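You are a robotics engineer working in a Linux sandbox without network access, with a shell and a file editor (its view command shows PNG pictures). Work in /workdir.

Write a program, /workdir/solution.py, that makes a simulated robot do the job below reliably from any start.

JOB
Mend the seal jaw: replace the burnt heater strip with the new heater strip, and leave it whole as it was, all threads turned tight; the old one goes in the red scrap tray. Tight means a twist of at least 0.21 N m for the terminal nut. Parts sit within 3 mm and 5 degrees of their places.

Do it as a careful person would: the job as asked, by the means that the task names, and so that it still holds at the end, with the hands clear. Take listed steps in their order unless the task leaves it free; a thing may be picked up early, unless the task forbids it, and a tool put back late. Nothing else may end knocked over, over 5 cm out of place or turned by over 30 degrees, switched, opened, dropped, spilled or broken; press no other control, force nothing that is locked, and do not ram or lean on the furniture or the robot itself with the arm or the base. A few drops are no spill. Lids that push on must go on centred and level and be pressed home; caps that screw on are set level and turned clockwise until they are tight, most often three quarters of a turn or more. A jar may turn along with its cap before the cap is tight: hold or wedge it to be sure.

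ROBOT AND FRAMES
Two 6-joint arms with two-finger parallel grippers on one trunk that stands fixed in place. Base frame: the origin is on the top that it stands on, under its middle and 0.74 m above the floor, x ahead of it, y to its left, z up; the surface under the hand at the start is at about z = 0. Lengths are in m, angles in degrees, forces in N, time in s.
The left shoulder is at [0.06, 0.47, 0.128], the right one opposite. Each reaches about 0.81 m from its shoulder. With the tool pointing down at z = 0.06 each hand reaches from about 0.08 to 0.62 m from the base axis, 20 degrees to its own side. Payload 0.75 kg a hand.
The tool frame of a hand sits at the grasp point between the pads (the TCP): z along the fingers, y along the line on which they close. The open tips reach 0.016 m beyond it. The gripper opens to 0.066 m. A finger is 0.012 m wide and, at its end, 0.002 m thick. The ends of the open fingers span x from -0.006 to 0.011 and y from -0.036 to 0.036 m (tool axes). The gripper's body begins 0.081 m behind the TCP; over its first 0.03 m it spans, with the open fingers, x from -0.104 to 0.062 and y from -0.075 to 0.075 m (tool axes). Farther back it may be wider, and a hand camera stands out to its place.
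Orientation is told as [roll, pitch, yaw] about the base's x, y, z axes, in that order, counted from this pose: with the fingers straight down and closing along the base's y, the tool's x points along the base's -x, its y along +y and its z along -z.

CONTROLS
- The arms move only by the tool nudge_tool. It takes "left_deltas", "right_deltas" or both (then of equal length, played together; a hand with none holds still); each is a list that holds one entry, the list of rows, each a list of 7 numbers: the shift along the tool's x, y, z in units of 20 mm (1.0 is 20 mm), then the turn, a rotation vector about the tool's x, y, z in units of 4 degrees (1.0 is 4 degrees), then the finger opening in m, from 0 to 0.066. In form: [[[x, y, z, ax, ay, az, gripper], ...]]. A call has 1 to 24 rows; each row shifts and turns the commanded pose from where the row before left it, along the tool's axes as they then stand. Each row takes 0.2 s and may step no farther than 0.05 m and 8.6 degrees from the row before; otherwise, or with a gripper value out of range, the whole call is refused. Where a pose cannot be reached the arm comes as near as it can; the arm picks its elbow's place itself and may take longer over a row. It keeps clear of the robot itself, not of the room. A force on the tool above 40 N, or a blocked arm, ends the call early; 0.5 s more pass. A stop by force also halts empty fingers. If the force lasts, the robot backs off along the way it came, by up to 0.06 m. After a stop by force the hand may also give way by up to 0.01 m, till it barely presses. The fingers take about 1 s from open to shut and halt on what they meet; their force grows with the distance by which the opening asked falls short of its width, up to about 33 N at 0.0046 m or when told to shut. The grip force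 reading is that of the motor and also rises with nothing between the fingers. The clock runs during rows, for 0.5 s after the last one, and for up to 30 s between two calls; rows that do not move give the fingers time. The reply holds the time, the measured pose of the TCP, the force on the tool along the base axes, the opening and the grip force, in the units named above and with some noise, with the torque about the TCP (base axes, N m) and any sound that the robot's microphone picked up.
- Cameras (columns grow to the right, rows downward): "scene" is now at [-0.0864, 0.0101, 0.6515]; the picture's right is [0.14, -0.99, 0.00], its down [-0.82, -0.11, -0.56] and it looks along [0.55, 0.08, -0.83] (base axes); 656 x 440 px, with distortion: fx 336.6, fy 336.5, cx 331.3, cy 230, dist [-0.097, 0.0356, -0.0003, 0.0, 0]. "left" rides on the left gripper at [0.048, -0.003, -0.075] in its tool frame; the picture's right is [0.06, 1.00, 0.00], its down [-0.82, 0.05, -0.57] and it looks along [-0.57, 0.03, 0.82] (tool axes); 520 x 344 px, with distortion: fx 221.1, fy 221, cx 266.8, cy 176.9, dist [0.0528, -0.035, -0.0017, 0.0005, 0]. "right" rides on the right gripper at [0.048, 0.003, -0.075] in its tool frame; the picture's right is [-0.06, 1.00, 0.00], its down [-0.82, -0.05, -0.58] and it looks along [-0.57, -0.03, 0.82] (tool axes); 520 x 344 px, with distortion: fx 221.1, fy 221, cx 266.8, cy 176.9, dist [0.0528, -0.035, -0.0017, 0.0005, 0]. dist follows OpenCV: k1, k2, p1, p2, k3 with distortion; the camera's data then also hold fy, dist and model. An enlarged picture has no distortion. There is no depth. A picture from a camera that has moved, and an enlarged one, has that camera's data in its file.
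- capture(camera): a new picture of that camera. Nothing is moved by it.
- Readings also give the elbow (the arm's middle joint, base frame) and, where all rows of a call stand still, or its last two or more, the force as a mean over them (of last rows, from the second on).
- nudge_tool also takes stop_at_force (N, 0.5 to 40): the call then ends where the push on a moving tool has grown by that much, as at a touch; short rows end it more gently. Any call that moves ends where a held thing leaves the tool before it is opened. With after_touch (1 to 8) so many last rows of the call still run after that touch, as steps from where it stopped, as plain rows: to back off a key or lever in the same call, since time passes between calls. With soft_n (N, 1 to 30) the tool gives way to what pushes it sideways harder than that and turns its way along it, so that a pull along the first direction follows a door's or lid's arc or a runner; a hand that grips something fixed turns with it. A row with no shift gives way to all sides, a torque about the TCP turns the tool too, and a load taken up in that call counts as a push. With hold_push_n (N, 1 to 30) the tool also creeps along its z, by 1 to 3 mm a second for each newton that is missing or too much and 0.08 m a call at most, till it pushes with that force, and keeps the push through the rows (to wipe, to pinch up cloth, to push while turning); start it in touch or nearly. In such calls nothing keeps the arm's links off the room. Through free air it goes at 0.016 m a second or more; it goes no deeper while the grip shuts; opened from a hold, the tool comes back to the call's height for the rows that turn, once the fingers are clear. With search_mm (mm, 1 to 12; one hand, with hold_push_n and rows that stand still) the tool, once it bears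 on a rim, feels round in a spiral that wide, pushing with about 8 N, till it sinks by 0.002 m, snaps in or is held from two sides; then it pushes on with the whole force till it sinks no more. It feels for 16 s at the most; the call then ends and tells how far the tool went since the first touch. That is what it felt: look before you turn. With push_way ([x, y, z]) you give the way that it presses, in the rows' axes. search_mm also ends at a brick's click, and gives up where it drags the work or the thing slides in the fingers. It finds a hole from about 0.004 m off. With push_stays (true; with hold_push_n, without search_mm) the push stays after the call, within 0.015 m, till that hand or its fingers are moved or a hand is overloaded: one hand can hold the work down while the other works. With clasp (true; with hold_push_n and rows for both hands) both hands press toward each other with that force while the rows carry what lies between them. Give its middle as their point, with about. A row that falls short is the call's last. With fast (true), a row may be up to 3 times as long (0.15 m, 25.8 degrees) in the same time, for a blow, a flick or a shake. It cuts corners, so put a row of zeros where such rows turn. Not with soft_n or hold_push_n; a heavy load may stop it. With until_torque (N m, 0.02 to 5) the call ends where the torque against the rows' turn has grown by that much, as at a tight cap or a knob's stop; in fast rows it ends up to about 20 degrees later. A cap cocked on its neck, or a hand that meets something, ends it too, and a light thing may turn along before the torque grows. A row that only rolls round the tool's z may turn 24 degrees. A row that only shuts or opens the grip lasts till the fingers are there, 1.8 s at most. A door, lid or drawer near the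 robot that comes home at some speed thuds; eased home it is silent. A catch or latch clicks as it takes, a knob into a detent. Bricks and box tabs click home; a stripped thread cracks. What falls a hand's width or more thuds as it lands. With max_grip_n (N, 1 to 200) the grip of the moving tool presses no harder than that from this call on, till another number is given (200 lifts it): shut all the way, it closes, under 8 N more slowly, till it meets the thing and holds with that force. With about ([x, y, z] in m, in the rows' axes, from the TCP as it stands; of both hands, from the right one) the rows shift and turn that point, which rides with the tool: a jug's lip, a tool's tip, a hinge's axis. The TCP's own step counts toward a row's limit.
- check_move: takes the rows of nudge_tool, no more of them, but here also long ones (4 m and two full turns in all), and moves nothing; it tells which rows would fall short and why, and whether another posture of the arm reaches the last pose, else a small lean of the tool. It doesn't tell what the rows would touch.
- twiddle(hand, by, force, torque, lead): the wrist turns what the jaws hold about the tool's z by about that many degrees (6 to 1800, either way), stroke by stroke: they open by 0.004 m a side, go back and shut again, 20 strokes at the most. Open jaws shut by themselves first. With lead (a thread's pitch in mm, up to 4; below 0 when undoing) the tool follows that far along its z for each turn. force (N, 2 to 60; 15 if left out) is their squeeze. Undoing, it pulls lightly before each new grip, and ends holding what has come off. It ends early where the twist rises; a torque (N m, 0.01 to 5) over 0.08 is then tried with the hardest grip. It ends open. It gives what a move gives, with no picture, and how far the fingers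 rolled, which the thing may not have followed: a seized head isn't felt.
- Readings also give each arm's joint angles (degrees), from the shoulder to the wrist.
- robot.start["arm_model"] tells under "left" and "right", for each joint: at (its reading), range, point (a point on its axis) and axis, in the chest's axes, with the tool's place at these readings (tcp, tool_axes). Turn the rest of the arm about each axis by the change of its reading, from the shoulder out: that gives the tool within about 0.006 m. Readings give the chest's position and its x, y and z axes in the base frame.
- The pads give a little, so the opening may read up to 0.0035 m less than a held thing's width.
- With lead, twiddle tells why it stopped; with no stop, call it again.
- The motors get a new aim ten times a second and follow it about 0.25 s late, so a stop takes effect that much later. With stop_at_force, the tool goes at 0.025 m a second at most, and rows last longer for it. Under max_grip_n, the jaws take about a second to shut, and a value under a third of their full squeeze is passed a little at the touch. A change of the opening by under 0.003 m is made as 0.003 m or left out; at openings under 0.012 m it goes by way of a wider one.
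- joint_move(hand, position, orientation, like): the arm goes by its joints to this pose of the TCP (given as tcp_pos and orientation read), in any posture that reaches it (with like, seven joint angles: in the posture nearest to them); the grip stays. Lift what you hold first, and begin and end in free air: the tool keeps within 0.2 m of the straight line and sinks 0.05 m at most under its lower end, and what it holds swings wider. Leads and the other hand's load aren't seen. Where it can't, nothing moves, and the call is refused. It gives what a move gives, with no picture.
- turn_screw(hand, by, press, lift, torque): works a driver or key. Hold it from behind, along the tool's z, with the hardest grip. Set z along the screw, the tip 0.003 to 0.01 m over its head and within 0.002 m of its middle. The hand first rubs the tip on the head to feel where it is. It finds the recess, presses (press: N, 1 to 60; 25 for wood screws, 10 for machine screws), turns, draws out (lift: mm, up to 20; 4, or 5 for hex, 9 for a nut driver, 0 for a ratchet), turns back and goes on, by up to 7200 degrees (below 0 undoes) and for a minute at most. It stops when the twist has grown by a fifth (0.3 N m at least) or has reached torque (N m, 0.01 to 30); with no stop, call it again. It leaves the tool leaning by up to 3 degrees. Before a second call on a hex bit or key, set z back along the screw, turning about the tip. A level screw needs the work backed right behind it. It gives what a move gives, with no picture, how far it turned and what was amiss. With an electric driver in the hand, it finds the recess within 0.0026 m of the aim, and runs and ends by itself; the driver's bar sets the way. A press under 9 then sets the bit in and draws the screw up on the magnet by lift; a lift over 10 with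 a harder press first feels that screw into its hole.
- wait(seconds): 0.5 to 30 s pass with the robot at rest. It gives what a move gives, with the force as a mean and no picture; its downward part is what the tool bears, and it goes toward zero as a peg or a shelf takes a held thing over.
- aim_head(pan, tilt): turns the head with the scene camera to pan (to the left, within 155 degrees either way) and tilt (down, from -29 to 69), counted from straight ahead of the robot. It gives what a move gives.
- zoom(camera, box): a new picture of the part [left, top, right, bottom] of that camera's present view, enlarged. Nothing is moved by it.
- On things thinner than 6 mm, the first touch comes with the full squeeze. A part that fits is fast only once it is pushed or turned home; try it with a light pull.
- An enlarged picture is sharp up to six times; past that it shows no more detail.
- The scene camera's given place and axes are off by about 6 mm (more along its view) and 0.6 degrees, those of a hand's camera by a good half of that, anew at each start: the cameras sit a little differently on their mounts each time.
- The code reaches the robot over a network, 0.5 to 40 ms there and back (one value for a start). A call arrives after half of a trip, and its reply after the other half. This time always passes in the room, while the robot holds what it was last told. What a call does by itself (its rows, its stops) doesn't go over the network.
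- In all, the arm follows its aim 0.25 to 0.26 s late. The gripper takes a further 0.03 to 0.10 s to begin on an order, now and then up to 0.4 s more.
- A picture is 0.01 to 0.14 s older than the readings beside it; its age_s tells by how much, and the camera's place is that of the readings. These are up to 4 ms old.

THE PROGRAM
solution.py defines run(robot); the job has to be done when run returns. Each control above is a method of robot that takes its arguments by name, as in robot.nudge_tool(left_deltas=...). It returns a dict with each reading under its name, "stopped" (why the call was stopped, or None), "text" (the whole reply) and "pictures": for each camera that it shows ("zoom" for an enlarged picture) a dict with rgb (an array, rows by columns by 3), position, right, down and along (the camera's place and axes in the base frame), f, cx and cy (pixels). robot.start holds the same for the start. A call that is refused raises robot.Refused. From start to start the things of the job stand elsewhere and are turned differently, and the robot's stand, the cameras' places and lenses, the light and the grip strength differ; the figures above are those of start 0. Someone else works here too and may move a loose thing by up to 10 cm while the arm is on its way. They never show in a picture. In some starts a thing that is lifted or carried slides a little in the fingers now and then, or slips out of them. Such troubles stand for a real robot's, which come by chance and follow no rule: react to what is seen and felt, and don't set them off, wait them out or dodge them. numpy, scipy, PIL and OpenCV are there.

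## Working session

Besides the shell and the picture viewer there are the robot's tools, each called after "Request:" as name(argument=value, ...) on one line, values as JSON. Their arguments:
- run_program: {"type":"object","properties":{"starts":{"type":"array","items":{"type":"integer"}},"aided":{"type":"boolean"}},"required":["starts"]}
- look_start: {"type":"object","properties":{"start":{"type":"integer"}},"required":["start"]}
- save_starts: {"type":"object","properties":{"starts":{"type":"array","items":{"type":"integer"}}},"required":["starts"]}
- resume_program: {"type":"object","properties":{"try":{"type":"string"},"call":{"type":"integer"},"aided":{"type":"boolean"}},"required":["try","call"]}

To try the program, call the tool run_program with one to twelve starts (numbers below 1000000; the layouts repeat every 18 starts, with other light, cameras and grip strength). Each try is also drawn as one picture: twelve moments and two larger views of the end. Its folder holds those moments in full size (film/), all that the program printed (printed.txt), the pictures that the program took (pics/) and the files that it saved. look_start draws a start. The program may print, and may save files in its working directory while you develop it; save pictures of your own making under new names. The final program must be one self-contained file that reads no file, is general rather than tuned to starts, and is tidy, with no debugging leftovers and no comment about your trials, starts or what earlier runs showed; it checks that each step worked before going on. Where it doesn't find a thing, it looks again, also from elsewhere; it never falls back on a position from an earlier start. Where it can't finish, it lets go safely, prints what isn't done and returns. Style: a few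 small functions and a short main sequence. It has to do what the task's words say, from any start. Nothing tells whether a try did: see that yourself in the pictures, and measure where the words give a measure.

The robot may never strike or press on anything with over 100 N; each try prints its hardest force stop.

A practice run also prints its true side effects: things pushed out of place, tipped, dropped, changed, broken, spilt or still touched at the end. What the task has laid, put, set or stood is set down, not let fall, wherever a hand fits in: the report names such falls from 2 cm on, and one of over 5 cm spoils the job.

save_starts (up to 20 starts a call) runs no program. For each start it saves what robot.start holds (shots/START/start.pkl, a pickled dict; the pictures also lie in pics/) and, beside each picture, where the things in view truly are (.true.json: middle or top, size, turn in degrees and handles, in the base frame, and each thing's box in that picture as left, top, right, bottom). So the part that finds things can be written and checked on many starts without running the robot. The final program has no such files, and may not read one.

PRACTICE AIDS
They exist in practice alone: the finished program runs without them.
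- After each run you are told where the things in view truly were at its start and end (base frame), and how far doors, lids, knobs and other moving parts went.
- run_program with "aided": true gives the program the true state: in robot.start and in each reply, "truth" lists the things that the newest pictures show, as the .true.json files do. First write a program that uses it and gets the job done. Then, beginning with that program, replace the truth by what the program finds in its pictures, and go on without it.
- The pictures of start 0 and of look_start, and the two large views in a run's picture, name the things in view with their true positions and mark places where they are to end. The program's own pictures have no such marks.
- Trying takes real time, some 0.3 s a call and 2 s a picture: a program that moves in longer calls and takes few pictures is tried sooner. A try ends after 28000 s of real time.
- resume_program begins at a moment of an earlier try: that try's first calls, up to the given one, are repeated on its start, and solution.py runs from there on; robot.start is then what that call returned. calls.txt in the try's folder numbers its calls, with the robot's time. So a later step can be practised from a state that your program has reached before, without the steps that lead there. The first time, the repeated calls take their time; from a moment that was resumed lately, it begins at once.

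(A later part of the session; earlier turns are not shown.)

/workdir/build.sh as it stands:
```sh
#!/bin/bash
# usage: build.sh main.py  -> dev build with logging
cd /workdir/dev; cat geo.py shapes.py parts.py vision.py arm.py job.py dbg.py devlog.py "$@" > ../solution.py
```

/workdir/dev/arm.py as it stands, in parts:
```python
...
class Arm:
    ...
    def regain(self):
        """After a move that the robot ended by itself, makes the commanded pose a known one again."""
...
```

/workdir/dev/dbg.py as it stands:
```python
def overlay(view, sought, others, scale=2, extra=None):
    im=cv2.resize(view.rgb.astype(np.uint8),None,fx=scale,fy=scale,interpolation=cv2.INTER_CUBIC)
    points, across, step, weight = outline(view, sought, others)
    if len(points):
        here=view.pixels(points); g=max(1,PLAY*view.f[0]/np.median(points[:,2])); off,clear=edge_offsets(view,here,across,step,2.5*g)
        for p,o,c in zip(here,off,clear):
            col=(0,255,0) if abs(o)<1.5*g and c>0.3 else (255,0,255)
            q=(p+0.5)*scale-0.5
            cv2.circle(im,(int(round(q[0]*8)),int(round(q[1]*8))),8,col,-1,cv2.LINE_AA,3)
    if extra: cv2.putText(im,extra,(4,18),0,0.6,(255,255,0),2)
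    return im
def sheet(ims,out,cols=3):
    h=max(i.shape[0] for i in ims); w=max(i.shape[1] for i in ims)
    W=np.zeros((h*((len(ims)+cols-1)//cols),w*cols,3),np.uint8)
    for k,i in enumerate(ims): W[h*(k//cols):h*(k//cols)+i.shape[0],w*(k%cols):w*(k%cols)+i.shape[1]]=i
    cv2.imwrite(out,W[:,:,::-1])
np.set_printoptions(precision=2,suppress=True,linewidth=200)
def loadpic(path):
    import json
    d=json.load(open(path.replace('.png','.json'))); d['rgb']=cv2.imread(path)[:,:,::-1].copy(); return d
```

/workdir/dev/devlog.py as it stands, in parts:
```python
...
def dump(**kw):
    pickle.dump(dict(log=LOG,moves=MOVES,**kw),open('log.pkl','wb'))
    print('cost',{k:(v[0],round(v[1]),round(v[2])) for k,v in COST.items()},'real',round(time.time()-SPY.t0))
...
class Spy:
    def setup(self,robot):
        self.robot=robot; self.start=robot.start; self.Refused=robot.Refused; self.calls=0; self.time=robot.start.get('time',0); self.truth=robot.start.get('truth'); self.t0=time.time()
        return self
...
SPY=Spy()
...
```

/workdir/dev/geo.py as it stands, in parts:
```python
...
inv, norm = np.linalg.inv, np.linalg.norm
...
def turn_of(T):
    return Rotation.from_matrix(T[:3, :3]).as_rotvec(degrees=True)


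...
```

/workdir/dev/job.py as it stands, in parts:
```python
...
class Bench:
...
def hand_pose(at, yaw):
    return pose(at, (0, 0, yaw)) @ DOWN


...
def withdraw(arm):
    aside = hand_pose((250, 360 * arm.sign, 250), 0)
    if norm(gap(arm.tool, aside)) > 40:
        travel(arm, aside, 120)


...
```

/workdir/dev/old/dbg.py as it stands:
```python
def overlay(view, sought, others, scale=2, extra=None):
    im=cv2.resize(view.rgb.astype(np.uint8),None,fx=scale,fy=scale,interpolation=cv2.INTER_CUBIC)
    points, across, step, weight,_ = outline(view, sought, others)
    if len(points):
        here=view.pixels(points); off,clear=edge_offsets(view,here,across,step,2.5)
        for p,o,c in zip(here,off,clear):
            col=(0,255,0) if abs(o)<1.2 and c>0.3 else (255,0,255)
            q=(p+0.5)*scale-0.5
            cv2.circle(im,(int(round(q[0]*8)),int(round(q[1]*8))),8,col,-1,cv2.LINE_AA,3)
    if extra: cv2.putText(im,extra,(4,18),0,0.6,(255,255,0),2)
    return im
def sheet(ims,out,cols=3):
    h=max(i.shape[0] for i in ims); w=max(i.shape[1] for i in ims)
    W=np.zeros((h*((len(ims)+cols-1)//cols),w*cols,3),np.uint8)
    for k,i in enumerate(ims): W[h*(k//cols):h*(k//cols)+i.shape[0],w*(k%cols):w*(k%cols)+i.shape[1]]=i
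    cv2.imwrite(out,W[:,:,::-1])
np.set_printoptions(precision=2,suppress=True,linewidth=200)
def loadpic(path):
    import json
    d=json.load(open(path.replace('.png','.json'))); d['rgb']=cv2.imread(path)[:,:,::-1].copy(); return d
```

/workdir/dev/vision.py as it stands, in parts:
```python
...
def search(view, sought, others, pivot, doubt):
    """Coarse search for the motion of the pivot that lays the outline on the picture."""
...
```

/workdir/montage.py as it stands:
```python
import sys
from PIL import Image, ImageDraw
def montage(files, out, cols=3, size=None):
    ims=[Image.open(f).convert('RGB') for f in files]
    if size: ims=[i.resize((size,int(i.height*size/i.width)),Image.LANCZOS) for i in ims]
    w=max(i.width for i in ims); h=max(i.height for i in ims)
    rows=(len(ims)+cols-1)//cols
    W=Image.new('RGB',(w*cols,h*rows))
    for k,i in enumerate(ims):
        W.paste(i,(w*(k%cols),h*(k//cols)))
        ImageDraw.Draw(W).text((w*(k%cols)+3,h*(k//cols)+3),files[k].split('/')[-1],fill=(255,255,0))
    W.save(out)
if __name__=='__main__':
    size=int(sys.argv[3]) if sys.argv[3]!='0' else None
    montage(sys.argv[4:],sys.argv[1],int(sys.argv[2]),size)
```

```bash
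cd /workdir; f(){ grep -vE "^stroke|^spot" runs/022_start$1/notes.txt | sed -n "/$2/,\$p" | cut -c1-260 | head -$3; }; echo ==0; f 0 "fetch right nut" 22; echo ==9; f 9 "fetch frame" 22; echo ==1; f 1 "fetch frame" 36
```

```text
==0
fetch right nut right [ 3.14  3.14 89.96]
  [86] t=164.0 BASE+BURNT+COVER+FRAME+B share 0.96 x [-0.66  4.41  3.65  1.86 -1.81  3.77] sd [0.07 0.08 0.22 0.1  0.07 0.07]
!! 87 ['time: 166.7', "right hand out of reach, approached as far as the arm can: row 3 (row 3: the arm would meet the robot's body; short by 0.003 m and 1.0 degrees)", "right joints allow a turn about the tool's z of: [190.0, 0.0]"]
TROUBLE 88 the right arm was stopped on its way
  [92] t=172.8 TRAY share 0.88 x [-0.8   0.01  0.07  1.15  0.35  0.25] sd [0.24 0.22 0.29 0.19 0.36 0.14]
  [93] t=172.8 STRIP share 0.99 x [-0.09 -0.11 -0.05  0.18  0.18  0.04] sd [0.19 0.25 0.3  0.42 0.48 0.22]
  [94] t=172.8 BUSH share 0.98 x [ 3.83  0.12 -0.01  0.03  0.03 -0.14] sd [0.18 0.2  0.3  0.48 0.48 2.37]
  [95] t=172.8 NUT share 1.00 x [ 2.29  1.87 -0.   -0.03  0.01 -0.33] sd [0.18 0.2  0.3  0.49 0.49 2.26]
fetch right nut right [ 4.71  4.71 89.91]
  [98] t=178.7 BASE+BURNT+COVER+FRAME+B share 0.97 x [ 0.1   0.18  0.09  0.05 -0.1  -0.03] sd [0.07 0.09 0.24 0.11 0.08 0.07]
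  [101] t=181.6 BASE+BURNT+COVER+FRAME+B share 0.95 x [-0.53  0.06 -0.06  0.   -0.08  0.07] sd [0.07 0.08 0.19 0.09 0.09 0.06]
pull [ 0.38 -1.4   1.75 -0.69 -0.13  0.12]
back [ 0.18 -1.48  1.71  0.01  0.01  0.2 ]
pull free [ 0.28 -0.6  10.9   0.01  0.01  0.04]
shut right nut 29.0 [ 0.67 -0.26 21.77]
!! 137 ['time: 270.0', "right hand out of reach, approached as far as the arm can: row 3 (row 3: the arm would meet the robot's body; short by 0.029 m and 0.0 degrees)", "right joints allow a turn about the tool's z of: [190.0, -20.0]"]
TROUBLE 138 the right arm was stopped on its way
!! 139 ['time: 271.5', "right hand out of reach, approached as far as the arm can: row 1 (row 1: the arm would meet the robot's body; short by 0.025 m and 0.0 degrees)", "right joints allow a turn about the tool's z of: [190.0, -30.0]"]
TROUBLE 140 the right arm was stopped on its way
!! 141 ['time: 273.0', "right hand out of reach, approached as far as the arm can: row 1 (row 1: the arm would meet the robot's body; short by 0.024 m and 0.0 degrees)", "right joints allow a turn about the tool's z of: [190.0, 0.0]"]
TROUBLE 142 the right arm was stopped on its way
!! 143 ['time: 274.7', "right hand out of reach, approached as far as the arm can: row 2 (row 2: the arm would meet the robot's body; short by 0.024 m and 1.0 degrees)", "right joints allow a turn about the tool's z of: [190.0, 0.0]"]
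==9
fetch frame right [ 0. -0. 90.]
  [156] t=288.2 BASE+BURNT+COVER+FRAME share 0.98 x [-0.45 -0.49  0.3   0.17 -0.06  0.09] sd [0.05 0.31 0.26 0.15 0.07 0.04]
  [160] t=290.5 BASE+BURNT+COVER+FRAME share 0.98 x [ 0.17 -0.12  0.03  0.11  0.01 -0.03] sd [0.09 0.34 0.19 0.13 0.1  0.05]
shut frame 43.2 [-0.32  0.   17.27]
  [169] t=301.6 FRAME share 0.89 x [-0.03  1.27  0.27 -0.06  0.02 -0.08] sd [0.03 0.45 0.15 0.13 0.19 0.04]
  [169] t=301.6 FRAME share 0.89 x [-0.03  1.87  0.27 -0.2   0.02 -0.08] sd [0.03 0.45 0.15 0.13 0.19 0.04]
down frame [ 410. -110.    0.] -0.0 [-1.58 -1.48 -3.4  -0.16  0.19  0.18] 43.2
  [175] t=307.1 FRAME share 0.98 x [ 2.23  0.79  0.44 -0.08  0.05 -0.25] sd [0.04 0.45 0.23 0.2  0.51 0.04]
== 175 t=307.1 take_off frame [('clamp frame', [0.402, -0.118, 0.004], -91.0, 0)]
fetch cover right [ 0. -0. 90.]
  [179] t=310.6 BASE+BURNT+COVER share 0.96 x [-1.1  -0.45 -0.71  0.02  0.23  0.18] sd [0.04 0.29 0.24 0.14 0.07 0.04]
  [183] t=312.7 BASE+BURNT+COVER share 0.94 x [ 0.3   0.41 -0.14  0.15 -0.05  0.01] sd [0.04 0.33 0.2  0.13 0.07 0.04]
shut cover 19.2 [ 0.38  0.   29.03]
!! 190 ['time: 324.7', "right hand out of reach, approached as far as the arm can: row 7 (row 7: the arm would meet the robot's body; short by 0.02 m and 0.0 degrees)", "right joints allow a turn about the tool's z of: [190.0, -160.0]"]
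TROUBLE 191 the right arm was stopped on its way
!! 192 ['time: 326.3', "right hand out of reach, approached as far as the arm can: row 1 (row 1: the arm would meet the robot's body; short by 0.026 m and 1.0 degrees)", "right joints allow a turn about the tool's z of: [190.0, -160.0]"]
TROUBLE 193 the right arm was stopped on its way
!! 194 ['time: 327.9', "right hand out of reach, approached as far as the arm can: row 1 (row 1: the arm would meet the robot's body; short by 0.024 m and 1.0 degrees)", "right joints allow a turn about the tool's z of: [190.0, -160.0]"]
TROUBLE 195 the right arm was stopped on its way
!! 196 ['time: 329.4', "right hand out of reach, approached as far as the arm can: row 1 (row 1: the arm would meet the robot's body; short by 0.024 m and 1.0 degrees)", "right joints allow a turn about the tool's z of: [190.0, -160.0]"]
TROUBLE 197 the right arm was stopped on its way
!! 198 ['time: 331.0', "right hand out of reach, approached as far as the arm can: row 1 (row 1: the arm would meet the robot's body; short by 0.023 m and 1.0 degrees)", "right joints allow a turn about the tool's z of: [190.0, -160.0]"]
==1
fetch frame right [ 0. -0. 90.]
  [162] t=300.0 BASE+BURNT+COVER+FRAME share 0.98 x [ 1.53 -0.48  0.54  0.27 -0.17 -0.  ] sd [0.06 0.32 0.27 0.16 0.07 0.04]
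  [166] t=302.4 BASE+BURNT+COVER+FRAME share 0.98 x [ 0.04  0.25 -0.16  0.12  0.06  0.02] sd [0.1  0.33 0.2  0.14 0.1  0.05]
shut frame 43.2 [-0.39  0.   16.52]
  [173] t=311.8 FRAME share 0.88 x [-0.02 -0.29  0.61 -0.02  0.02 -0.21] sd [0.03 0.39 0.15 0.12 0.18 0.04]
  [173] t=311.8 FRAME share 0.88 x [-0.03 -0.37  0.63 -0.01  0.02 -0.21] sd [0.03 0.42 0.15 0.13 0.18 0.04]
down frame [ 360. -135.    0.] -0.0 [-1.14  0.09 -3.59 -0.07 -0.13 -0.03] 43.2
  [179] t=317.5 FRAME share 0.96 x [ 0.79  0.6   0.6  -0.27  0.01  0.12] sd [0.05 0.43 0.25 0.19 0.5  0.05]
== 179 t=317.5 take_off frame [('clamp frame', [0.358, -0.135, 0.004], -90.0, 0)]
fetch cover right [ 0. -0. 90.]
  [183] t=321.4 BASE+BURNT+COVER share 0.87 x [-0.23 -0.83 -0.27 -0.03  0.16  0.01] sd [0.04 0.3  0.25 0.14 0.08 0.04]
  [187] t=323.6 BASE+BURNT+COVER share 0.95 x [-0.02 -0.06 -0.09  0.01  0.05 -0.03] sd [0.03 0.34 0.19 0.13 0.08 0.04]
shut cover 19.099999999999998 [-0.    0.   28.21]
!! 194 ['time: 334.4', "right joints allow a turn about the tool's z of: [200.0, -140.0]", 'stopped in row 5 (right hand): the held thing left the tool; the commanded pose is now the measured one']
TROUBLE 195 the cover is not in the fingers
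  [200] t=341.5 TRAY share 0.67 x [ 0.01 -0.02 -0.   -0.1   0.07  0.02] sd [0.3  0.38 0.3  0.44 0.46 0.25]
  [201] t=341.5 STRIP share 0.89 x [ 0.04 -0.01 -0.01 -0.02 -0.04 -0.03] sd [0.18 0.59 0.3  0.46 0.5  0.18]
  [202] t=341.5 COVER share 0.50 x [ 2.77 -3.92 -0.02 -0.02 -0.14  0.21] sd [0.22 0.39 0.3  0.49 0.48 0.28]
  [203] t=341.5 COVER share 0.13 x [ 9.25 -0.4   0.04  0.02  0.04 -0.3 ] sd [0.61 0.81 0.3  0.48 0.5  0.7 ]
  [204] t=341.5 COVER share 0.05 x [ 4.82 -1.1   0.02  0.18  0.02 -3.7 ] sd [0.51 1.39 0.3  0.48 0.5  0.67]
  [205] t=341.5 COVER share 0.00 x [ 8.04  3.18  0.04  0.13 -0.01 -3.13] sd [0.49 2.66 0.3  0.48 0.5  0.69]
  [206] t=341.5 COVER share 0.31 x [ 6.18 -3.09  0.02 -0.01  0.02  0.7 ] sd [0.43 0.51 0.3  0.47 0.5  0.58]
  [207] t=341.5 COVER share 0.32 x [ 7.19 -4.44  0.02 -0.09  0.04  0.68] sd [0.43 0.5  0.3  0.46 0.5  0.58]
  [208] t=341.5 COVER share 0.01 x [-6.74  0.04 -0.    0.   -0.02  2.33] sd [0.21 3.29 0.3  0.49 0.49 0.25]
  [209] t=341.5 FRAME share 0.94 x [-4.07  0.95 -0.06  0.05  0.34  0.04] sd [0.24 0.44 0.3  0.46 0.37 0.34]
  [210] t=341.5 BUSH share 0.86 x [-0.58  1.29 -0.01  0.01  0.02 -0.01] sd [0.23 0.25 0.3  0.49 0.49 2.47]
  [211] t=341.5 BUSH share 0.85 x [-3.71 -2.53 -0.02 -0.01  0.    0.03] sd [0.28 0.19 0.3  0.49 0.5  2.47]
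  [212] t=341.5 NUT share 0.80 x [ 1.09  0.92 -0.01  0.01  0.01  0.06] sd [0.24 0.28 0.3  0.5  0.49 2.44]
  [213] t=341.5 NUT share 0.80 x [-2.77 -7.01 -0.02  0.02  0.04 -0.07] sd [0.23 0.18 0.3  0.49 0.5  2.31]
  [216] t=355.7 COVER share 0.64 x [ 5.93 -0.81 -0.03 -0.08 -0.05  0.82] sd [0.21 0.31 0.3  0.46 0.47 0.26]
fetch cover right [ 0. -0. 90.]
  [220] t=360.6 BASE+BURNT+COVER share 0.42 x [3.07 0.78 0.44 0.05 2.92 0.6 ] sd [0.07 0.48 0.45 0.22 0.17 0.07]
TROUBLE 220 the cover is not where it was
  [224] t=367.1 TRAY share 0.67 x [ 0.03  0.02 -0.   -0.09  0.05 -0.04] sd [0.3  0.38 0.3  0.44 0.46 0.25]
  [225] t=367.1 STRIP share 0.88 x [ 0.02  0.04 -0.02 -0.   -0.04 -0.03] sd [0.18 0.6  0.3  0.47 0.5  0.19]
  [226] t=367.1 FRAME share 0.94 x [-4.11  1.   -0.05  0.01  0.35  0.29] sd [0.24 0.43 0.3  0.46 0.37 0.34]
```

```bash
cd /workdir; f(){ grep -vE "^spot" runs/022_start$1/notes.txt | sed -n "/$2/,\$p" | cut -c1-200 | head -$3; }; echo ==15; f 15 "fetch burnt" 26; echo ==12; f 12 "fetch new" 62
```

```text
==15
fetch burnt strip left [ -3.14  -3.14 -89.96]
  [205] t=341.7 BASE+BURNT share 0.98 x [ 1.93  0.48  0.73 -0.04  0.14  0.24] sd [0.05 0.39 0.27 0.17 0.11 0.04]
  [209] t=344.1 BASE+BURNT share 0.99 x [-0.59 -0.18 -0.27  0.07  0.09 -0.02] sd [0.05 0.44 0.2  0.14 0.1  0.04]
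shut burnt strip 13.299999999999999 [-0.37  0.   16.82]
TROUBLE 213 the burnt strip is stuck
!! 214 ['time: 352.7', "left joints allow a turn about the tool's z of: [150.0, -190.0]", 'stopped in row 5 (left hand): the held thing left the tool; the commanded pose is now the measured one']
TROUBLE 215 the burnt strip is not in the fingers
  [220] t=359.9 TRAY share 0.96 x [ 0.01 -0.02 -0.08  0.01  0.01 -0.15] sd [0.27 0.18 0.28 0.22 0.24 0.18]
  [221] t=359.9 BURNT share 0.17 x [-14.68  -2.    -0.03  -0.16  -0.01   6.98] sd [0.44 0.45 0.3  0.47 0.5  0.46]
  [222] t=359.9 BURNT share 0.07 x [ 2.46  3.73  0.   -0.    0.01 -0.49] sd [0.48 1.08 0.3  0.45 0.5  0.65]
  [223] t=359.9 BURNT share 0.22 x [ 0.42 -2.43  0.01  0.01 -0.01  2.95] sd [0.38 1.29 0.3  0.4  0.5  0.33]
  [224] t=359.9 BURNT share 0.02 x [-1.77  1.41 -0.    0.05  0.    1.98] sd [0.3  2.45 0.3  0.47 0.5  0.48]
  [225] t=359.9 BURNT share 0.33 x [-0.52  3.8  -0.01  0.02  0.02 -0.15] sd [0.45 0.56 0.3  0.48 0.49 0.58]
  [226] t=359.9 BURNT share 0.02 x [ 2.71 -1.23  0.02  0.01  0.   -0.49] sd [0.48 1.52 0.3  0.46 0.5  0.67]
  [227] t=359.9 BURNT share 0.06 x [-2.64 -0.02  0.    0.06 -0.    1.71] sd [0.34 1.83 0.3  0.45 0.5  0.42]
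  [228] t=359.9 STRIP share 0.98 x [ 0.05 -0.03 -0.02  0.19  0.02 -0.  ] sd [0.13 0.32 0.3  0.18 0.49 0.1 ]
  [229] t=359.9 COVER share 0.92 x [-1.58 -1.25 -0.02  0.03  0.   -0.63] sd [0.28 0.3  0.3  0.49 0.5  0.4 ]
  [230] t=359.9 FRAME share 0.99 x [ 0.38  0.08 -0.1   0.19  0.04 -0.06] sd [0.16 0.24 0.29 0.45 0.39 0.21]
  [231] t=359.9 BUSH share 1.00 x [-0.03  0.57 -0.02 -0.02 -0.02  0.04] sd [0.21 0.19 0.3  0.48 0.49 2.4 ]
  [232] t=359.9 BUSH share 0.99 x [-0.25 -0.56 -0.02  0.03 -0.02 -0.03] sd [0.22 0.15 0.3  0.48 0.49 2.44]
  [233] t=359.9 NUT share 0.99 x [-1.47  1.27 -0.02  0.01  0.01  0.09] sd [0.24 0.24 0.3  0.49 0.49 2.39]
  [234] t=359.9 NUT share 1.00 x [ 1.06 -1.04 -0.01 -0.03  0.06 -0.26] sd [0.24 0.18 0.3  0.49 0.49 2.31]
  [237] t=370.9 BURNT share 0.11 x [-1.66 -0.52 -0.    0.03 -0.   -1.17] sd [1.02 0.64 0.3  0.49 0.5  0.71]
  [238] t=370.9 BURNT share 0.25 x [-0.66 -0.39 -0.    0.01  0.01  1.69] sd [0.48 1.45 0.3  0.45 0.5  0.49]
  [239] t=370.9 BURNT share 0.21 x [-1.52 -0.25 -0.01 -0.05 -0.02  1.56] sd [0.34 0.66 0.3  0.48 0.5  0.49]
  [240] t=370.9 BURNT share 0.24 x [-2.31 -0.12 -0.01 -0.05 -0.01  1.56] sd [0.34 0.69 0.3  0.48 0.5  0.49]
==12
fetch new strip right [ 0. -0. 90.]
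  [229] t=369.1 STRIP share 1.00 x [-0.27  5.6   0.15 -0.22 -0.56 -0.22] sd [0.54 0.54 0.62 0.7  0.67 0.05]
  [233] t=371.1 STRIP share 1.00 x [-0.01  0.08  0.11 -0.31 -0.48  0.06] sd [0.54 0.53 0.43 0.64 0.63 0.05]
shut new strip 13.299999999999999 [ 0.2   0.   16.57]
  [240] t=380.7 STRIP share 0.92 x [ 0.03 -0.03  0.11  0.04  0.    0.12] sd [0.04 0.62 0.37 0.25 0.2  0.04]
  [240] t=380.7 STRIP share 0.91 x [ 0.03 -0.09  0.13  0.05  0.    0.12] sd [0.04 0.78 0.41 0.28 0.2  0.04]
  [243] t=380.7 BASE share 1.00 x [ 2.38 -1.35  0.82 -0.08 -0.12 -0.13] sd [0.07 0.66 0.25 0.22 0.16 0.05]
held [ 0.23 -0.03 16.46] [-0.04 -0.03 89.88]
above [-0.43  0.69  0.69  0.07  0.02  0.03]
   feel [-0.75  0.06  2.71 -0.03  0.04  0.25]
!! 249 ['time: 393.9', "right joints allow a turn about the tool's z of: [190.0, -160.0]", 'the right tool went since the first touch: [0.0017, 0.0012, -0.0382]', 'stopped in row 1 (right hand): it sa
   search [  1.06   1.45 -35.54  -2.32   0.6    0.4 ]
   feel [ 0.98  0.94 -0.42  0.17 -0.04  0.17]
  [256] t=398.5 BASE share 1.00 x [ 0.04  0.07 -0.09  0.07  0.16  0.  ] sd [0.1  0.47 0.23 0.16 0.14 0.04]
  [256] t=398.5 STRIP share 0.99 x [-0.18  0.66  0.06  0.   -0.   -0.22] sd [0.04 0.44 0.25 0.1  0.1  0.05]
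seated [-0.18  0.67  0.06  0.   -0.   -0.22]
== 256 t=398.5 put_on new strip [('new heater strip', [0.2, 0.051, 0.041], -90.0, 0), ('burnt heater strip', [0.311, 0.335, 0.009], -90.0, 0)]
fetch cover left [ -0.  -0. -90.]
  [261] t=408.3 COVER share 0.81 x [-2.54 -0.98 -3.56  0.7   0.97 -0.  ] sd [0.12 0.82 0.47 0.63 0.43 0.07]
  [265] t=410.4 COVER share 0.79 x [-0.1   0.11 -0.14  0.02  0.01 -0.06] sd [0.11 0.77 0.34 0.45 0.39 0.07]
shut cover 19.0 [ 0.64  0.   28.28]
  [275] t=422.8 COVER share 0.70 x [-0.07  0.35 -0.16  0.17 -0.09  0.02] sd [0.07 0.76 0.24 0.31 0.17 0.08]
  [275] t=422.8 COVER share 0.69 x [-0.07  0.86 -0.07  0.01 -0.08  0.01] sd [0.07 1.22 0.3  0.45 0.17 0.08]
  [278] t=422.8 BASE+STRIP share 1.00 x [-0.03  0.09 -0.06  0.02  0.02  0.05] sd [0.42 2.25 2.54 0.57 0.4  0.22]
held [ 0.99 -0.07 28.44] [ -0.2    0.07 -90.02]
above [ 0.28  0.02  0.32 -0.15  0.11  0.05]
   feel [-0.09  1.04 -3.21  0.54  0.33  0.09]
   feel [ 0.45  0.03  3.82 -0.07  0.15  0.05]
   search [-1.01  1.58  0.04 -1.03 -0.29 -1.27]
  [288] t=449.0 BASE+STRIP share 0.96 x [ 0.02 -0.28  0.16  0.03 -0.13 -0.05] sd [0.07 0.44 0.26 0.17 0.12 0.04]
  [288] t=449.0 COVER share 0.84 x [ 0.2   1.34 -0.4   0.02 -0.01 -0.87] sd [0.05 0.35 0.24 0.1  0.1  0.07]
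seated [ 0.2   1.34 -0.4   0.02 -0.01 -0.87]
== 288 t=449.0 put_on cover [('seal cover', [0.2, 0.051, 0.047], -91.0, 0)]
fetch frame left [ -0.  -0. -90.]
  [292] t=453.0 FRAME share 0.99 x [ 1.14  0.49  0.17  0.2  -0.18  0.17] sd [0.05 0.41 0.27 0.21 0.5  0.04]
  [296] t=455.0 FRAME share 0.03 x [ 5.35  0.93 -0.06 -0.18 -0.19 -0.56] sd [0.19 1.68 0.8  0.73 1.34 0.07]
TROUBLE 296 the frame is not where it was
  [300] t=461.2 TRAY share 0.91 x [ 6.7  -7.07  0.02  0.33  0.02  0.12] sd [0.25 0.21 0.29 0.17 0.35 0.12]
  [301] t=461.2 BURNT share 0.69 x [ 7.06 -1.04  0.04  0.51  0.01  0.38] sd [0.23 0.3  0.3  0.25 0.49 0.19]
  [302] t=461.2 FRAME share 0.02 x [ 5.9   0.78  0.01  0.01  0.01 -0.64] sd [0.28 1.91 0.3  0.5  0.5  0.35]
  [303] t=461.2 FRAME share 0.88 x [ 0.07 -1.42 -0.   -0.01 -0.28 -0.34] sd [0.19 0.29 0.3  0.47 0.36 0.27]
  [304] t=461.2 BUSH share 1.00 x [-0.66 -3.81 -0.   -0.02  0.03 -0.03] sd [0.2  0.16 0.3  0.48 0.49 2.43]
  [305] t=461.2 BUSH share 0.99 x [ 0.23  1.04 -0.01  0.01  0.01 -0.03] sd [0.16 0.16 0.3  0.48 0.48 2.41]
  [306] t=461.2 NUT share 1.00 x [-0.83 -3.24  0.01  0.02 -0.02  0.04] sd [0.2  0.18 0.3  0.49 0.49 2.3 ]
  [307] t=461.2 NUT share 1.00 x [ 1.28  0.75  0.01 -0.03  0.01  0.16] sd [0.2  0.2  0.3  0.49 0.49 2.32]
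fetch frame left [ -0.  -0. -90.]
  [311] t=474.2 FRAME share 0.99 x [ 0.23  4.5  -0.32  0.3  -0.07 -0.03] sd [0.05 0.41 0.3  0.22 0.5  0.05]
  [315] t=476.2 FRAME share 0.99 x [ 0.31 -0.29 -0.35 -0.15 -0.27  0.01] sd [0.04 0.44 0.2  0.16 0.46 0.04]
shut frame 43.2 [-0.13  0.   16.15]
  [326] t=490.1 FRAME share 0.95 x [ 0.02  0.68 -0.01 -0.01 -0.01  0.02] sd [0.04 0.38 0.14 0.12 0.19 0.04]
  [326] t=490.1 FRAME share 0.94 x [ 0.02  0.86  0.   -0.05 -0.01  0.02] sd [0.04 0.42 0.15 0.13 0.19 0.04]
  [329] t=490.1 BASE+STRIP+COVER share 0.62 x [0.17 0.72 0.67 0.11 0.06 0.07] sd [0.09 0.71 0.62 0.23 0.36 0.07]
held [ 0.55  0.02 16.17] [  0.    -0.02 -90.02]
above [ 0.48 -0.25 -0.87  0.02  0.08 -0.01]
   feel [ 0.75 -0.34  2.83  0.22  0.09 -0.04]
!! 333 ['time: 505.0', "left joints allow a turn about the tool's z of: [150.0, -190.0]", 'the left tool went since the first touch: [-0.0025, 0.0005, -0.0178]', 'stopped in row 1 (left hand): it sank
   search [ -1.77   0.13 -14.74  -0.73  -0.33  -0.27]
   feel [-0.85 -0.89 -0.64 -0.13  0.08 -0.01]
  [340] t=510.1 BASE+STRIP+COVER share 0.92 x [-0.15 -1.54 -0.55 -0.01 -0.01 -0.09] sd [0.04 0.31 0.27 0.2  0.07 0.04]
  [340] t=510.1 FRAME share 0.19 x [ 0.31 -0.23  0.02 -0.01  0.    0.1 ] sd [0.27 0.64 0.27 0.1  0.1  0.18]
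TROUBLE 340 the frame is not seen on its seat
  [344] t=516.8 TRAY share 0.93 x [ 6.78 -7.08  0.03  0.34 -0.06  0.15] sd [0.25 0.21 0.29 0.18 0.37 0.13]
```

```bash
cd /workdir; python3 montage.py pics/m.png 1 1700 $(ls runs/022_start12/fit0340*.jpg) $(ls runs/022_start12/fit0329*.jpg) runs/022_start1/fit0220*.jpg; sed -n '205,216p' runs/022_start15/calls.txt | cut -c1-300; ls runs/022_start15/film runs/022_start9/film
```

```text
205 341.7 s zoom
206 344.1 s nudge_tool
207 344.1 s capture
208 344.1 s zoom
209 344.1 s zoom
210 346.1 s nudge_tool
211 347.4 s nudge_tool
212 348.6 s nudge_tool
213 350.7 s nudge_tool
214 352.7 s nudge_tool
215 353.4 s joint_move
216 354.5 s nudge_tool
runs/022_start15/film:
00_0s.png
01_18s.png
02_54s.png
03_76s.png
04_98s.png
05_141s.png
06_176s.png
07_250s.png
08_314s.png
09_371s.png
10_427s.png
11_444s.png

runs/022_start9/film:
00_0s.png
01_18s.png
02_36s.png
03_60s.png
04_81s.png
05_99s.png
06_124s.png
07_149s.png
08_191s.png
09_239s.png
10_282s.png
11_340s.png
```

View /workdir/runs/022_start9/film.png

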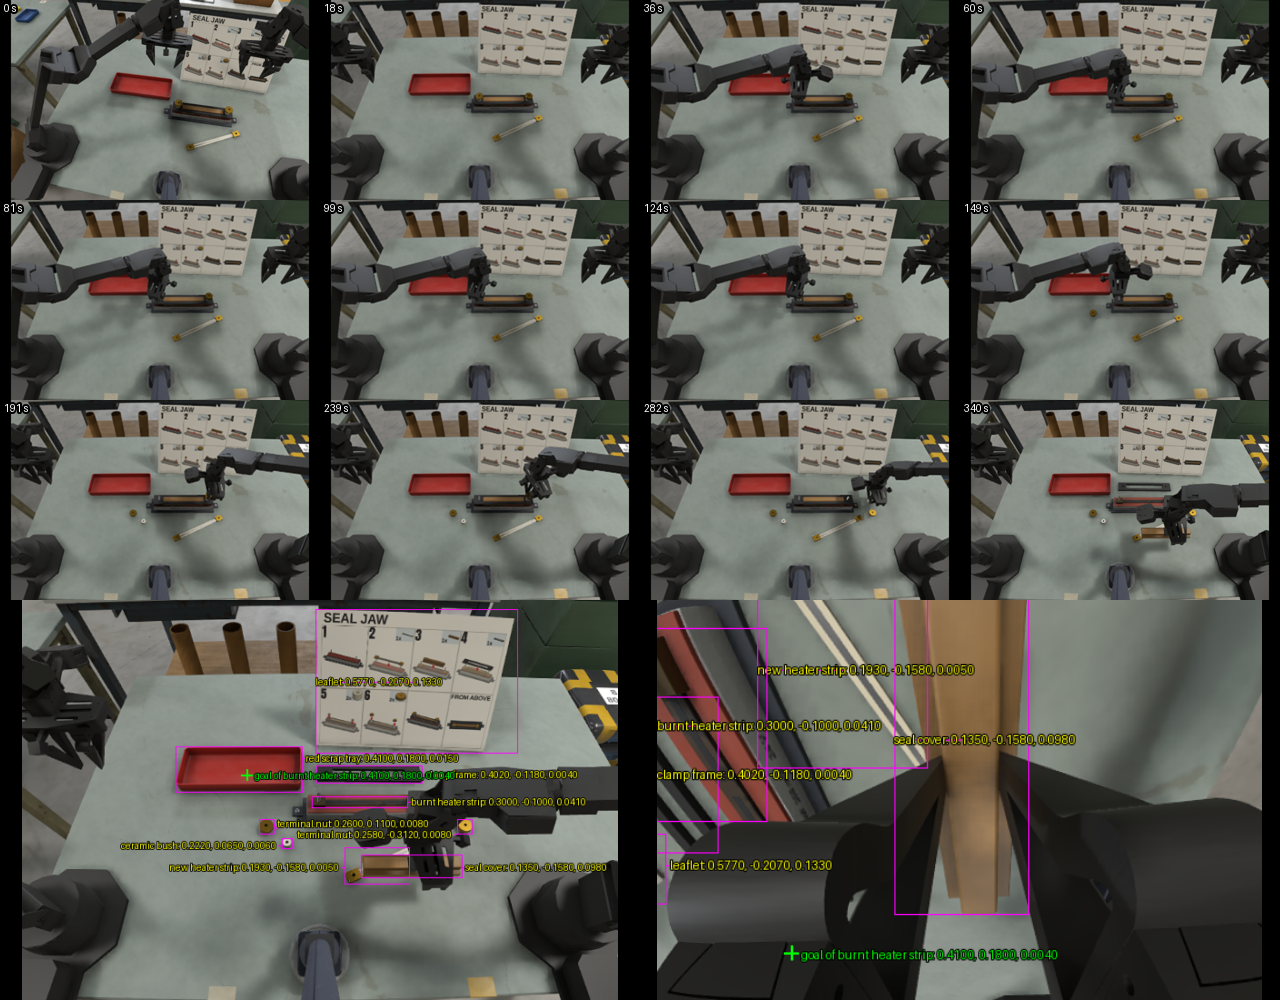

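```bash
cd /workdir; grep -l check_move -r . --include=*.py | head; f=$(grep -l check_move dev/*.py | tail -1); cat $f; ls runs
```

```text
./dev/e4.py
./dev/old/e4.py
./runs/011_start4/solution.py
def run(robot):
    robot=SPY.setup(robot); bench=restore('/workdir/runs/010_start4/state162.pkl'); T=bench.things; L,R=bench.arms
    T['cover'].place=pose((158,-54,0),(0,0,-10)); J=bench.jaw.place[:3,3]
    try:
        R.grip=66; R.move(hand_pose((250,-120,150),90))
        def check(a,goals):
            steps=[inv(p)@q for p,q in zip([a.sent]+goals,goals)]
            return robot.check_move(**{a.side+'_deltas':[[np.r_[s[:3,3]/20,turn_of(s)/4,0.05].tolist() for s in steps]]})
        for x,y in ((150,-50),(150,-100),(170,0),(150,50)):
            r=check(R,[hand_pose((250,y,85),-80)]+[hand_pose((x,y,85),w) for w in range(-80,161,20)]); print(x,y,r['text'][:900],[k for k in r if k not in('text','truth')])
        for at,yaw,lean in (((0,-60,100),90,0),((0,-100,100),0,0),((0,-100,100),-45,0),((0,0,90),0,0),((-40,-100,60),0,35),((-30,-40,60),0,30),((0,40,95),90,0)):
            R.move(raised(R.tool,max(0,110-R.tool[2,3]))); R.move(shifted(hand_pose(J+at+[0,0,20],yaw),np.r_[0,0,0,0,-lean,0]))
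            see_jaw(bench,R,J+[0,-100 if at[1]<-20 else 0,55])
        travel(R,hand_pose(J+[0,0,130],90),130)
        S=T['new strip']
        for dy,dyaw,z in ((0,0,50),(90,0,40),(90,90,40),(0,90,40)):
            P=S.place@pose((0,dy,0)); G=grasp_pose(R,S,P); G=shifted(G,np.r_[0,0,z,0,0,dyaw*(-1 if yaw_of(G)>60 else 1)])
            travel(R,G,110); R.sight([(S.shape,S.place)],bench.shapes(S),P[:3,3],spread(1,1,.2,.1,.1,1))
    finally:
        dump()
002_start1
003_start1
004_start4
005_start4
005_start7
006_start4
007_start4
008_start4
009_start4
010_start4
011_start4
012_start4
013_start4
014_start4
015_start4
016_start4
017_start4
018_start4
019_start0
019_start5
020_start0
020_start1
020_start12
020_start15
020_start2
020_start9
021_start0
021_start1
021_start12
021_start15
021_start2
021_start9
022_start0
022_start1
022_start12
022_start15
022_start2
022_start9
```

View /workdir/pics/m.png

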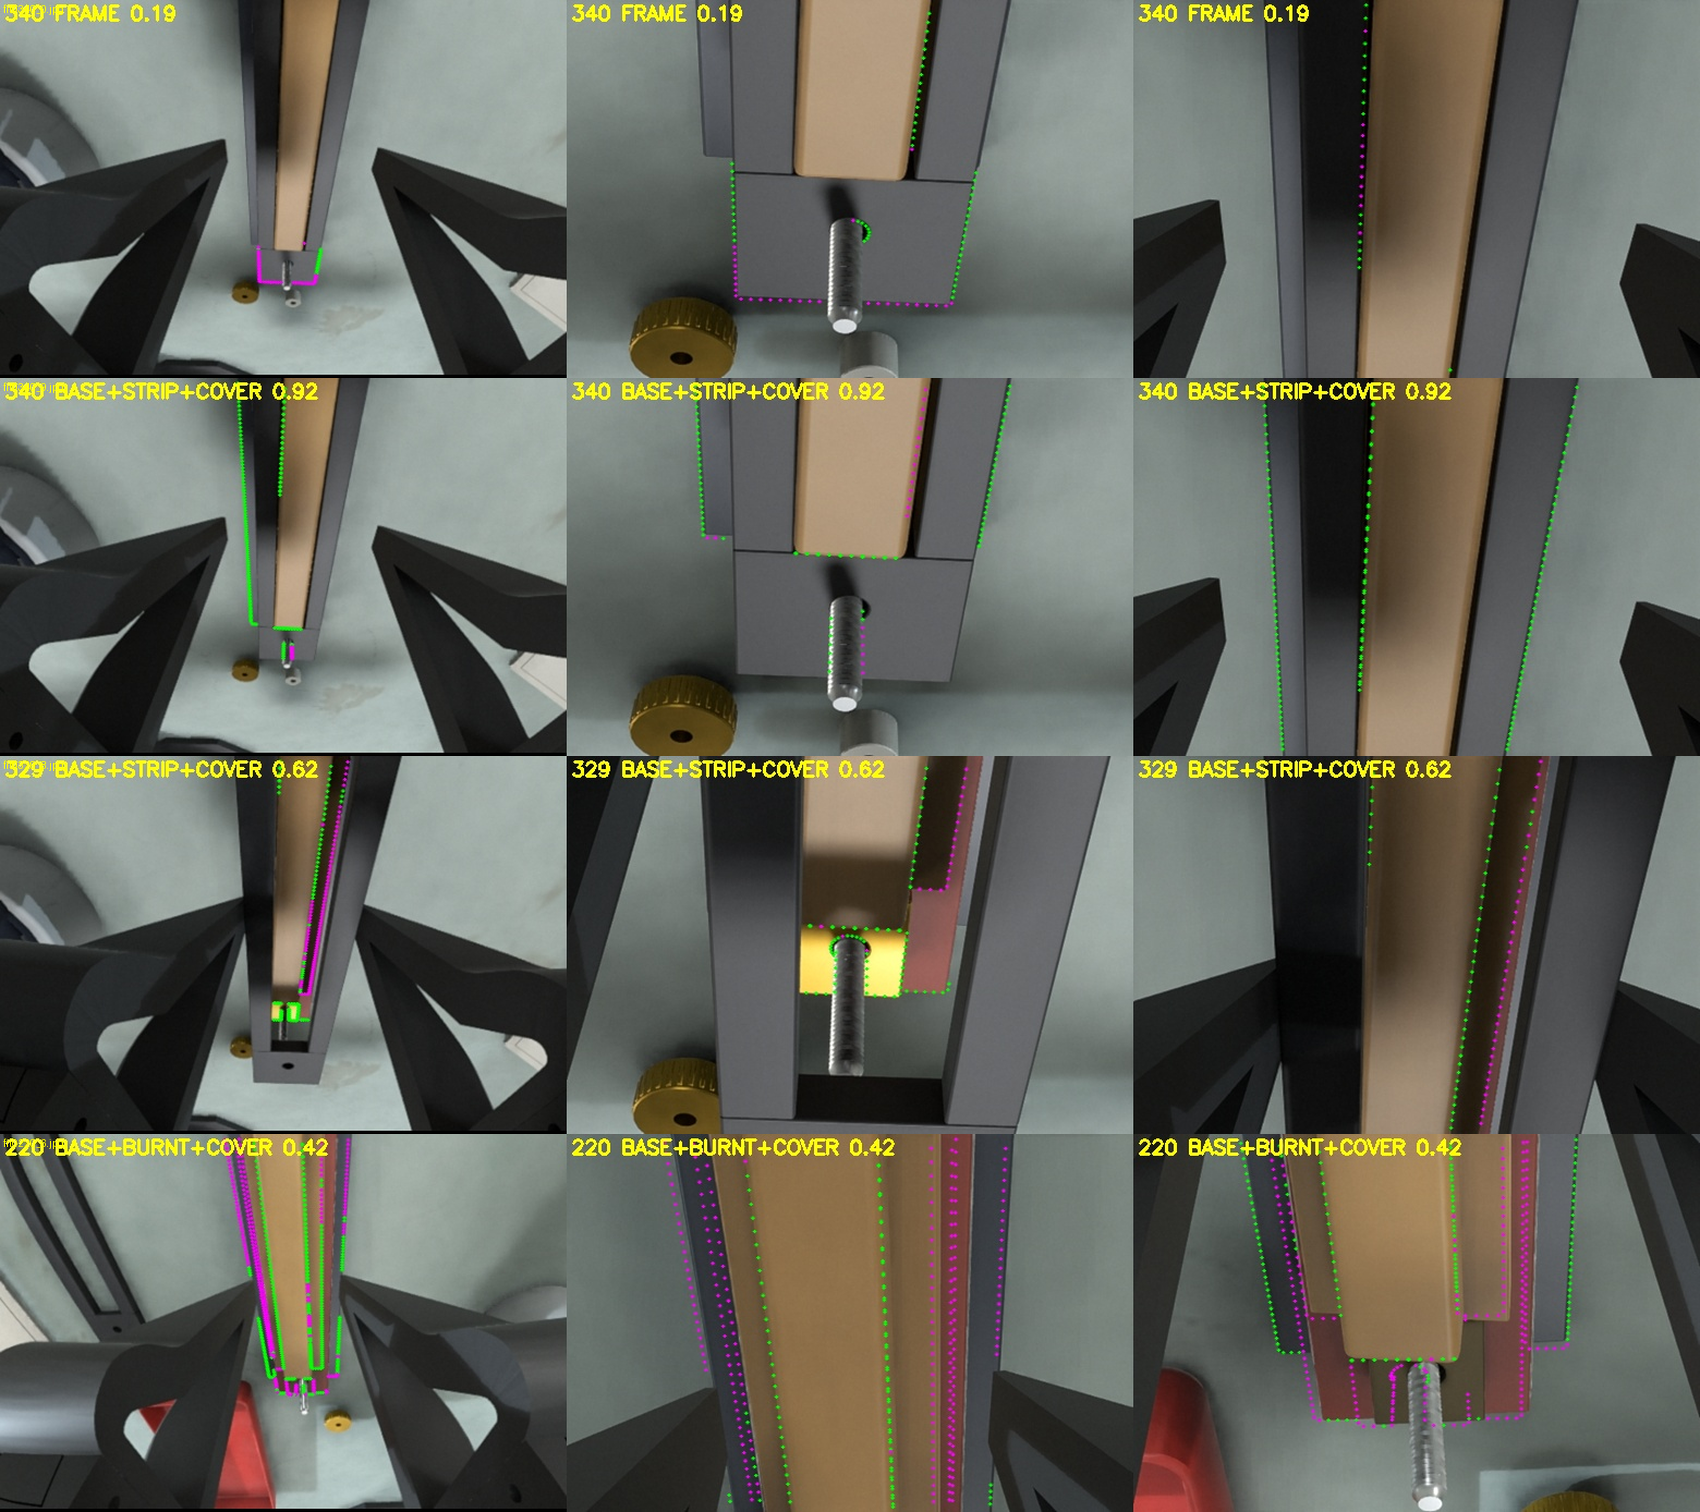

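```bash
cd /workdir; cat > dev/e20.py <<'E'
import re
def run(robot):
    robot=SPY.setup(robot); bench=Bench(robot); L,R=bench.arms; out=[]
    for a in bench.arms: a.regain(); withdraw(a)
    def check(a,goals):
        steps=[inv(p)@q for p,q in zip([a.sent]+goals,goals)]
        return robot.check_move(**{a.side+'_deltas':[[np.r_[s[:3,3]/20,turn_of(s)/4,0.03].tolist() for s in steps]]})
    for a in (R,L):
      for z,yaw in ((116,90),(30,90),(116,30),(116,-30),(116,-75),(116,140)) if a is R else ((116,90),(116,-75)):
        res=[]
        for y in (0,-50,-100,-150,-200,-250,-300,-350):
            Y=-y*a.sign; w=-yaw*a.sign
            xs=list(range(230,29,-10))
            r=check(a,[hand_pose((250,Y,z),w)]+[hand_pose((x,Y,z),w) for x in xs])
            t=r['text']; m=re.search(r'row (\d+): ([^;]*);',t)
            res.append((y,xs[int(m.group(1))-2] if m else None,m.group(2)[-12:] if m else ''))
            out.append((a.side,z,yaw,y,t))
        print(a.side,z,yaw,[(y,x,k if 'body' not in k else '') for y,x,k in res])
    print(out[3][4][:1500])
    pickle.dump(out,open('probe.pkl','wb'))
E
./build.sh e20.py
```

```text
(no output)
```

Request:
run_program(starts=[9], aided=true)

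```text
start 9: the program ran to its end; ended at 8 s after 68 calls; force stops 0; side effects: none; picture: runs/023_start9/film.png
truly, at the start (base frame, m): new heater strip middle [0.193, -0.158, 0.005], turned 115.0 degrees; seal cover middle [0.3, -0.1, 0.047], turned -90.0 degrees; clamp frame middle [0.3, -0.1, 0.05], turned -90.0 degrees; ceramic bush middle [0.3, 0.0, 0.06], turned -90.0 degrees; ceramic bush middle [0.3, -0.2, 0.06], turned -90.0 degrees; terminal nut middle [0.3, 0.0, 0.073], turned -90.0 degrees; terminal nut middle [0.3, -0.2, 0.073], turned -90.0 degrees; red scrap tray top [0.41, 0.18, 0.004], turned -90.0 degrees; red scrap tray middle [0.41, 0.18, 0.015], turned -90.0 degrees; leaflet middle [0.577, -0.207, 0.133], turned -92.0 degrees
truly, at the end (base frame, m): new heater strip middle [0.193, -0.158, 0.005], turned 115.0 degrees; seal cover middle [0.3, -0.1, 0.047], turned -90.0 degrees; clamp frame middle [0.3, -0.1, 0.05], turned -90.0 degrees; ceramic bush middle [0.3, 0.0, 0.06], turned -90.0 degrees; ceramic bush middle [0.3, -0.2, 0.06], turned -90.0 degrees; terminal nut middle [0.3, 0.0, 0.073], turned -90.0 degrees; terminal nut middle [0.3, -0.2, 0.073], turned -90.0 degrees; red scrap tray top [0.41, 0.18, 0.004], turned -90.0 degrees; red scrap tray middle [0.41, 0.18, 0.015], turned -90.0 degrees; leaflet middle [0.577, -0.207, 0.133], turned -92.0 degrees
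right 116 90 [(0, 160, ''), (-50, 150, ''), (-100, 140, ''), (-150, 130, ''), (-200, 120, ''), (-250, 100, ''), (-300, 90, ''), (-350, 80, '')]
right 30 90 [(0, 160, ''), (-50, 150, ''), (-100, 140, ''), (-150, 130, ''), (-200, 120, ''), (-250, 100, ''), (-300, 90, ''), (-350, 180, '')]
right 116 30 [(0, 160, ''), (-50, 150, ''), (-100, 140, ''), (-150, 130, ''), (-200, 110, ''), (-250, 100, ''), (-300, 90, ''), (-350, 80, '')]
right 116 -30 [(0, 160, ''), (-50, 150, ''), (-100, 140, ''), (-150, 130, ''), (-200, 110, ''), (-250, 100, ''), (-300, 90, ''), (-350, 80, '')]
right 116 -75 [(0, 160, ''), (-50, 150, ''), (-100, 140, ''), (-150, 130, ''), (-200, 120, ''), (-250, 100, ''), (-300, 90, ''), (-350, 80, '')]
right 116 140 [(0, 160, ''), (-50, 150, ''), (-100, 140, ''), (-150, 130, ''), (-200, 120, ''), (-250, 100, ''), (-300, 90, ''), (-350, 80, '')]
left 116 90 [(0, 160, ''), (-50, 150, ''), (-100, 140, ''), (-150, 130, ''), (-200, 120, ''), (-250, 100, ''), (-300, 90, ''), (-350, 80, '')]
left 116 -75 [(0, 160, ''), (-50, 150, ''), (-100, 140, ''), (-150, 130, ''), (-200, 120, ''), (-250, 100, ''), (-300, 90, ''), (-350, 80, '')]
right hand would fall short: row 12, 13, 14, 15, 16, 17, 18, 19, 20, 21, 22 (row 12: the arm would meet the robot's body; short by 0.006 m and 0.0 degrees; no clear posture reaches the last pose from here)
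```

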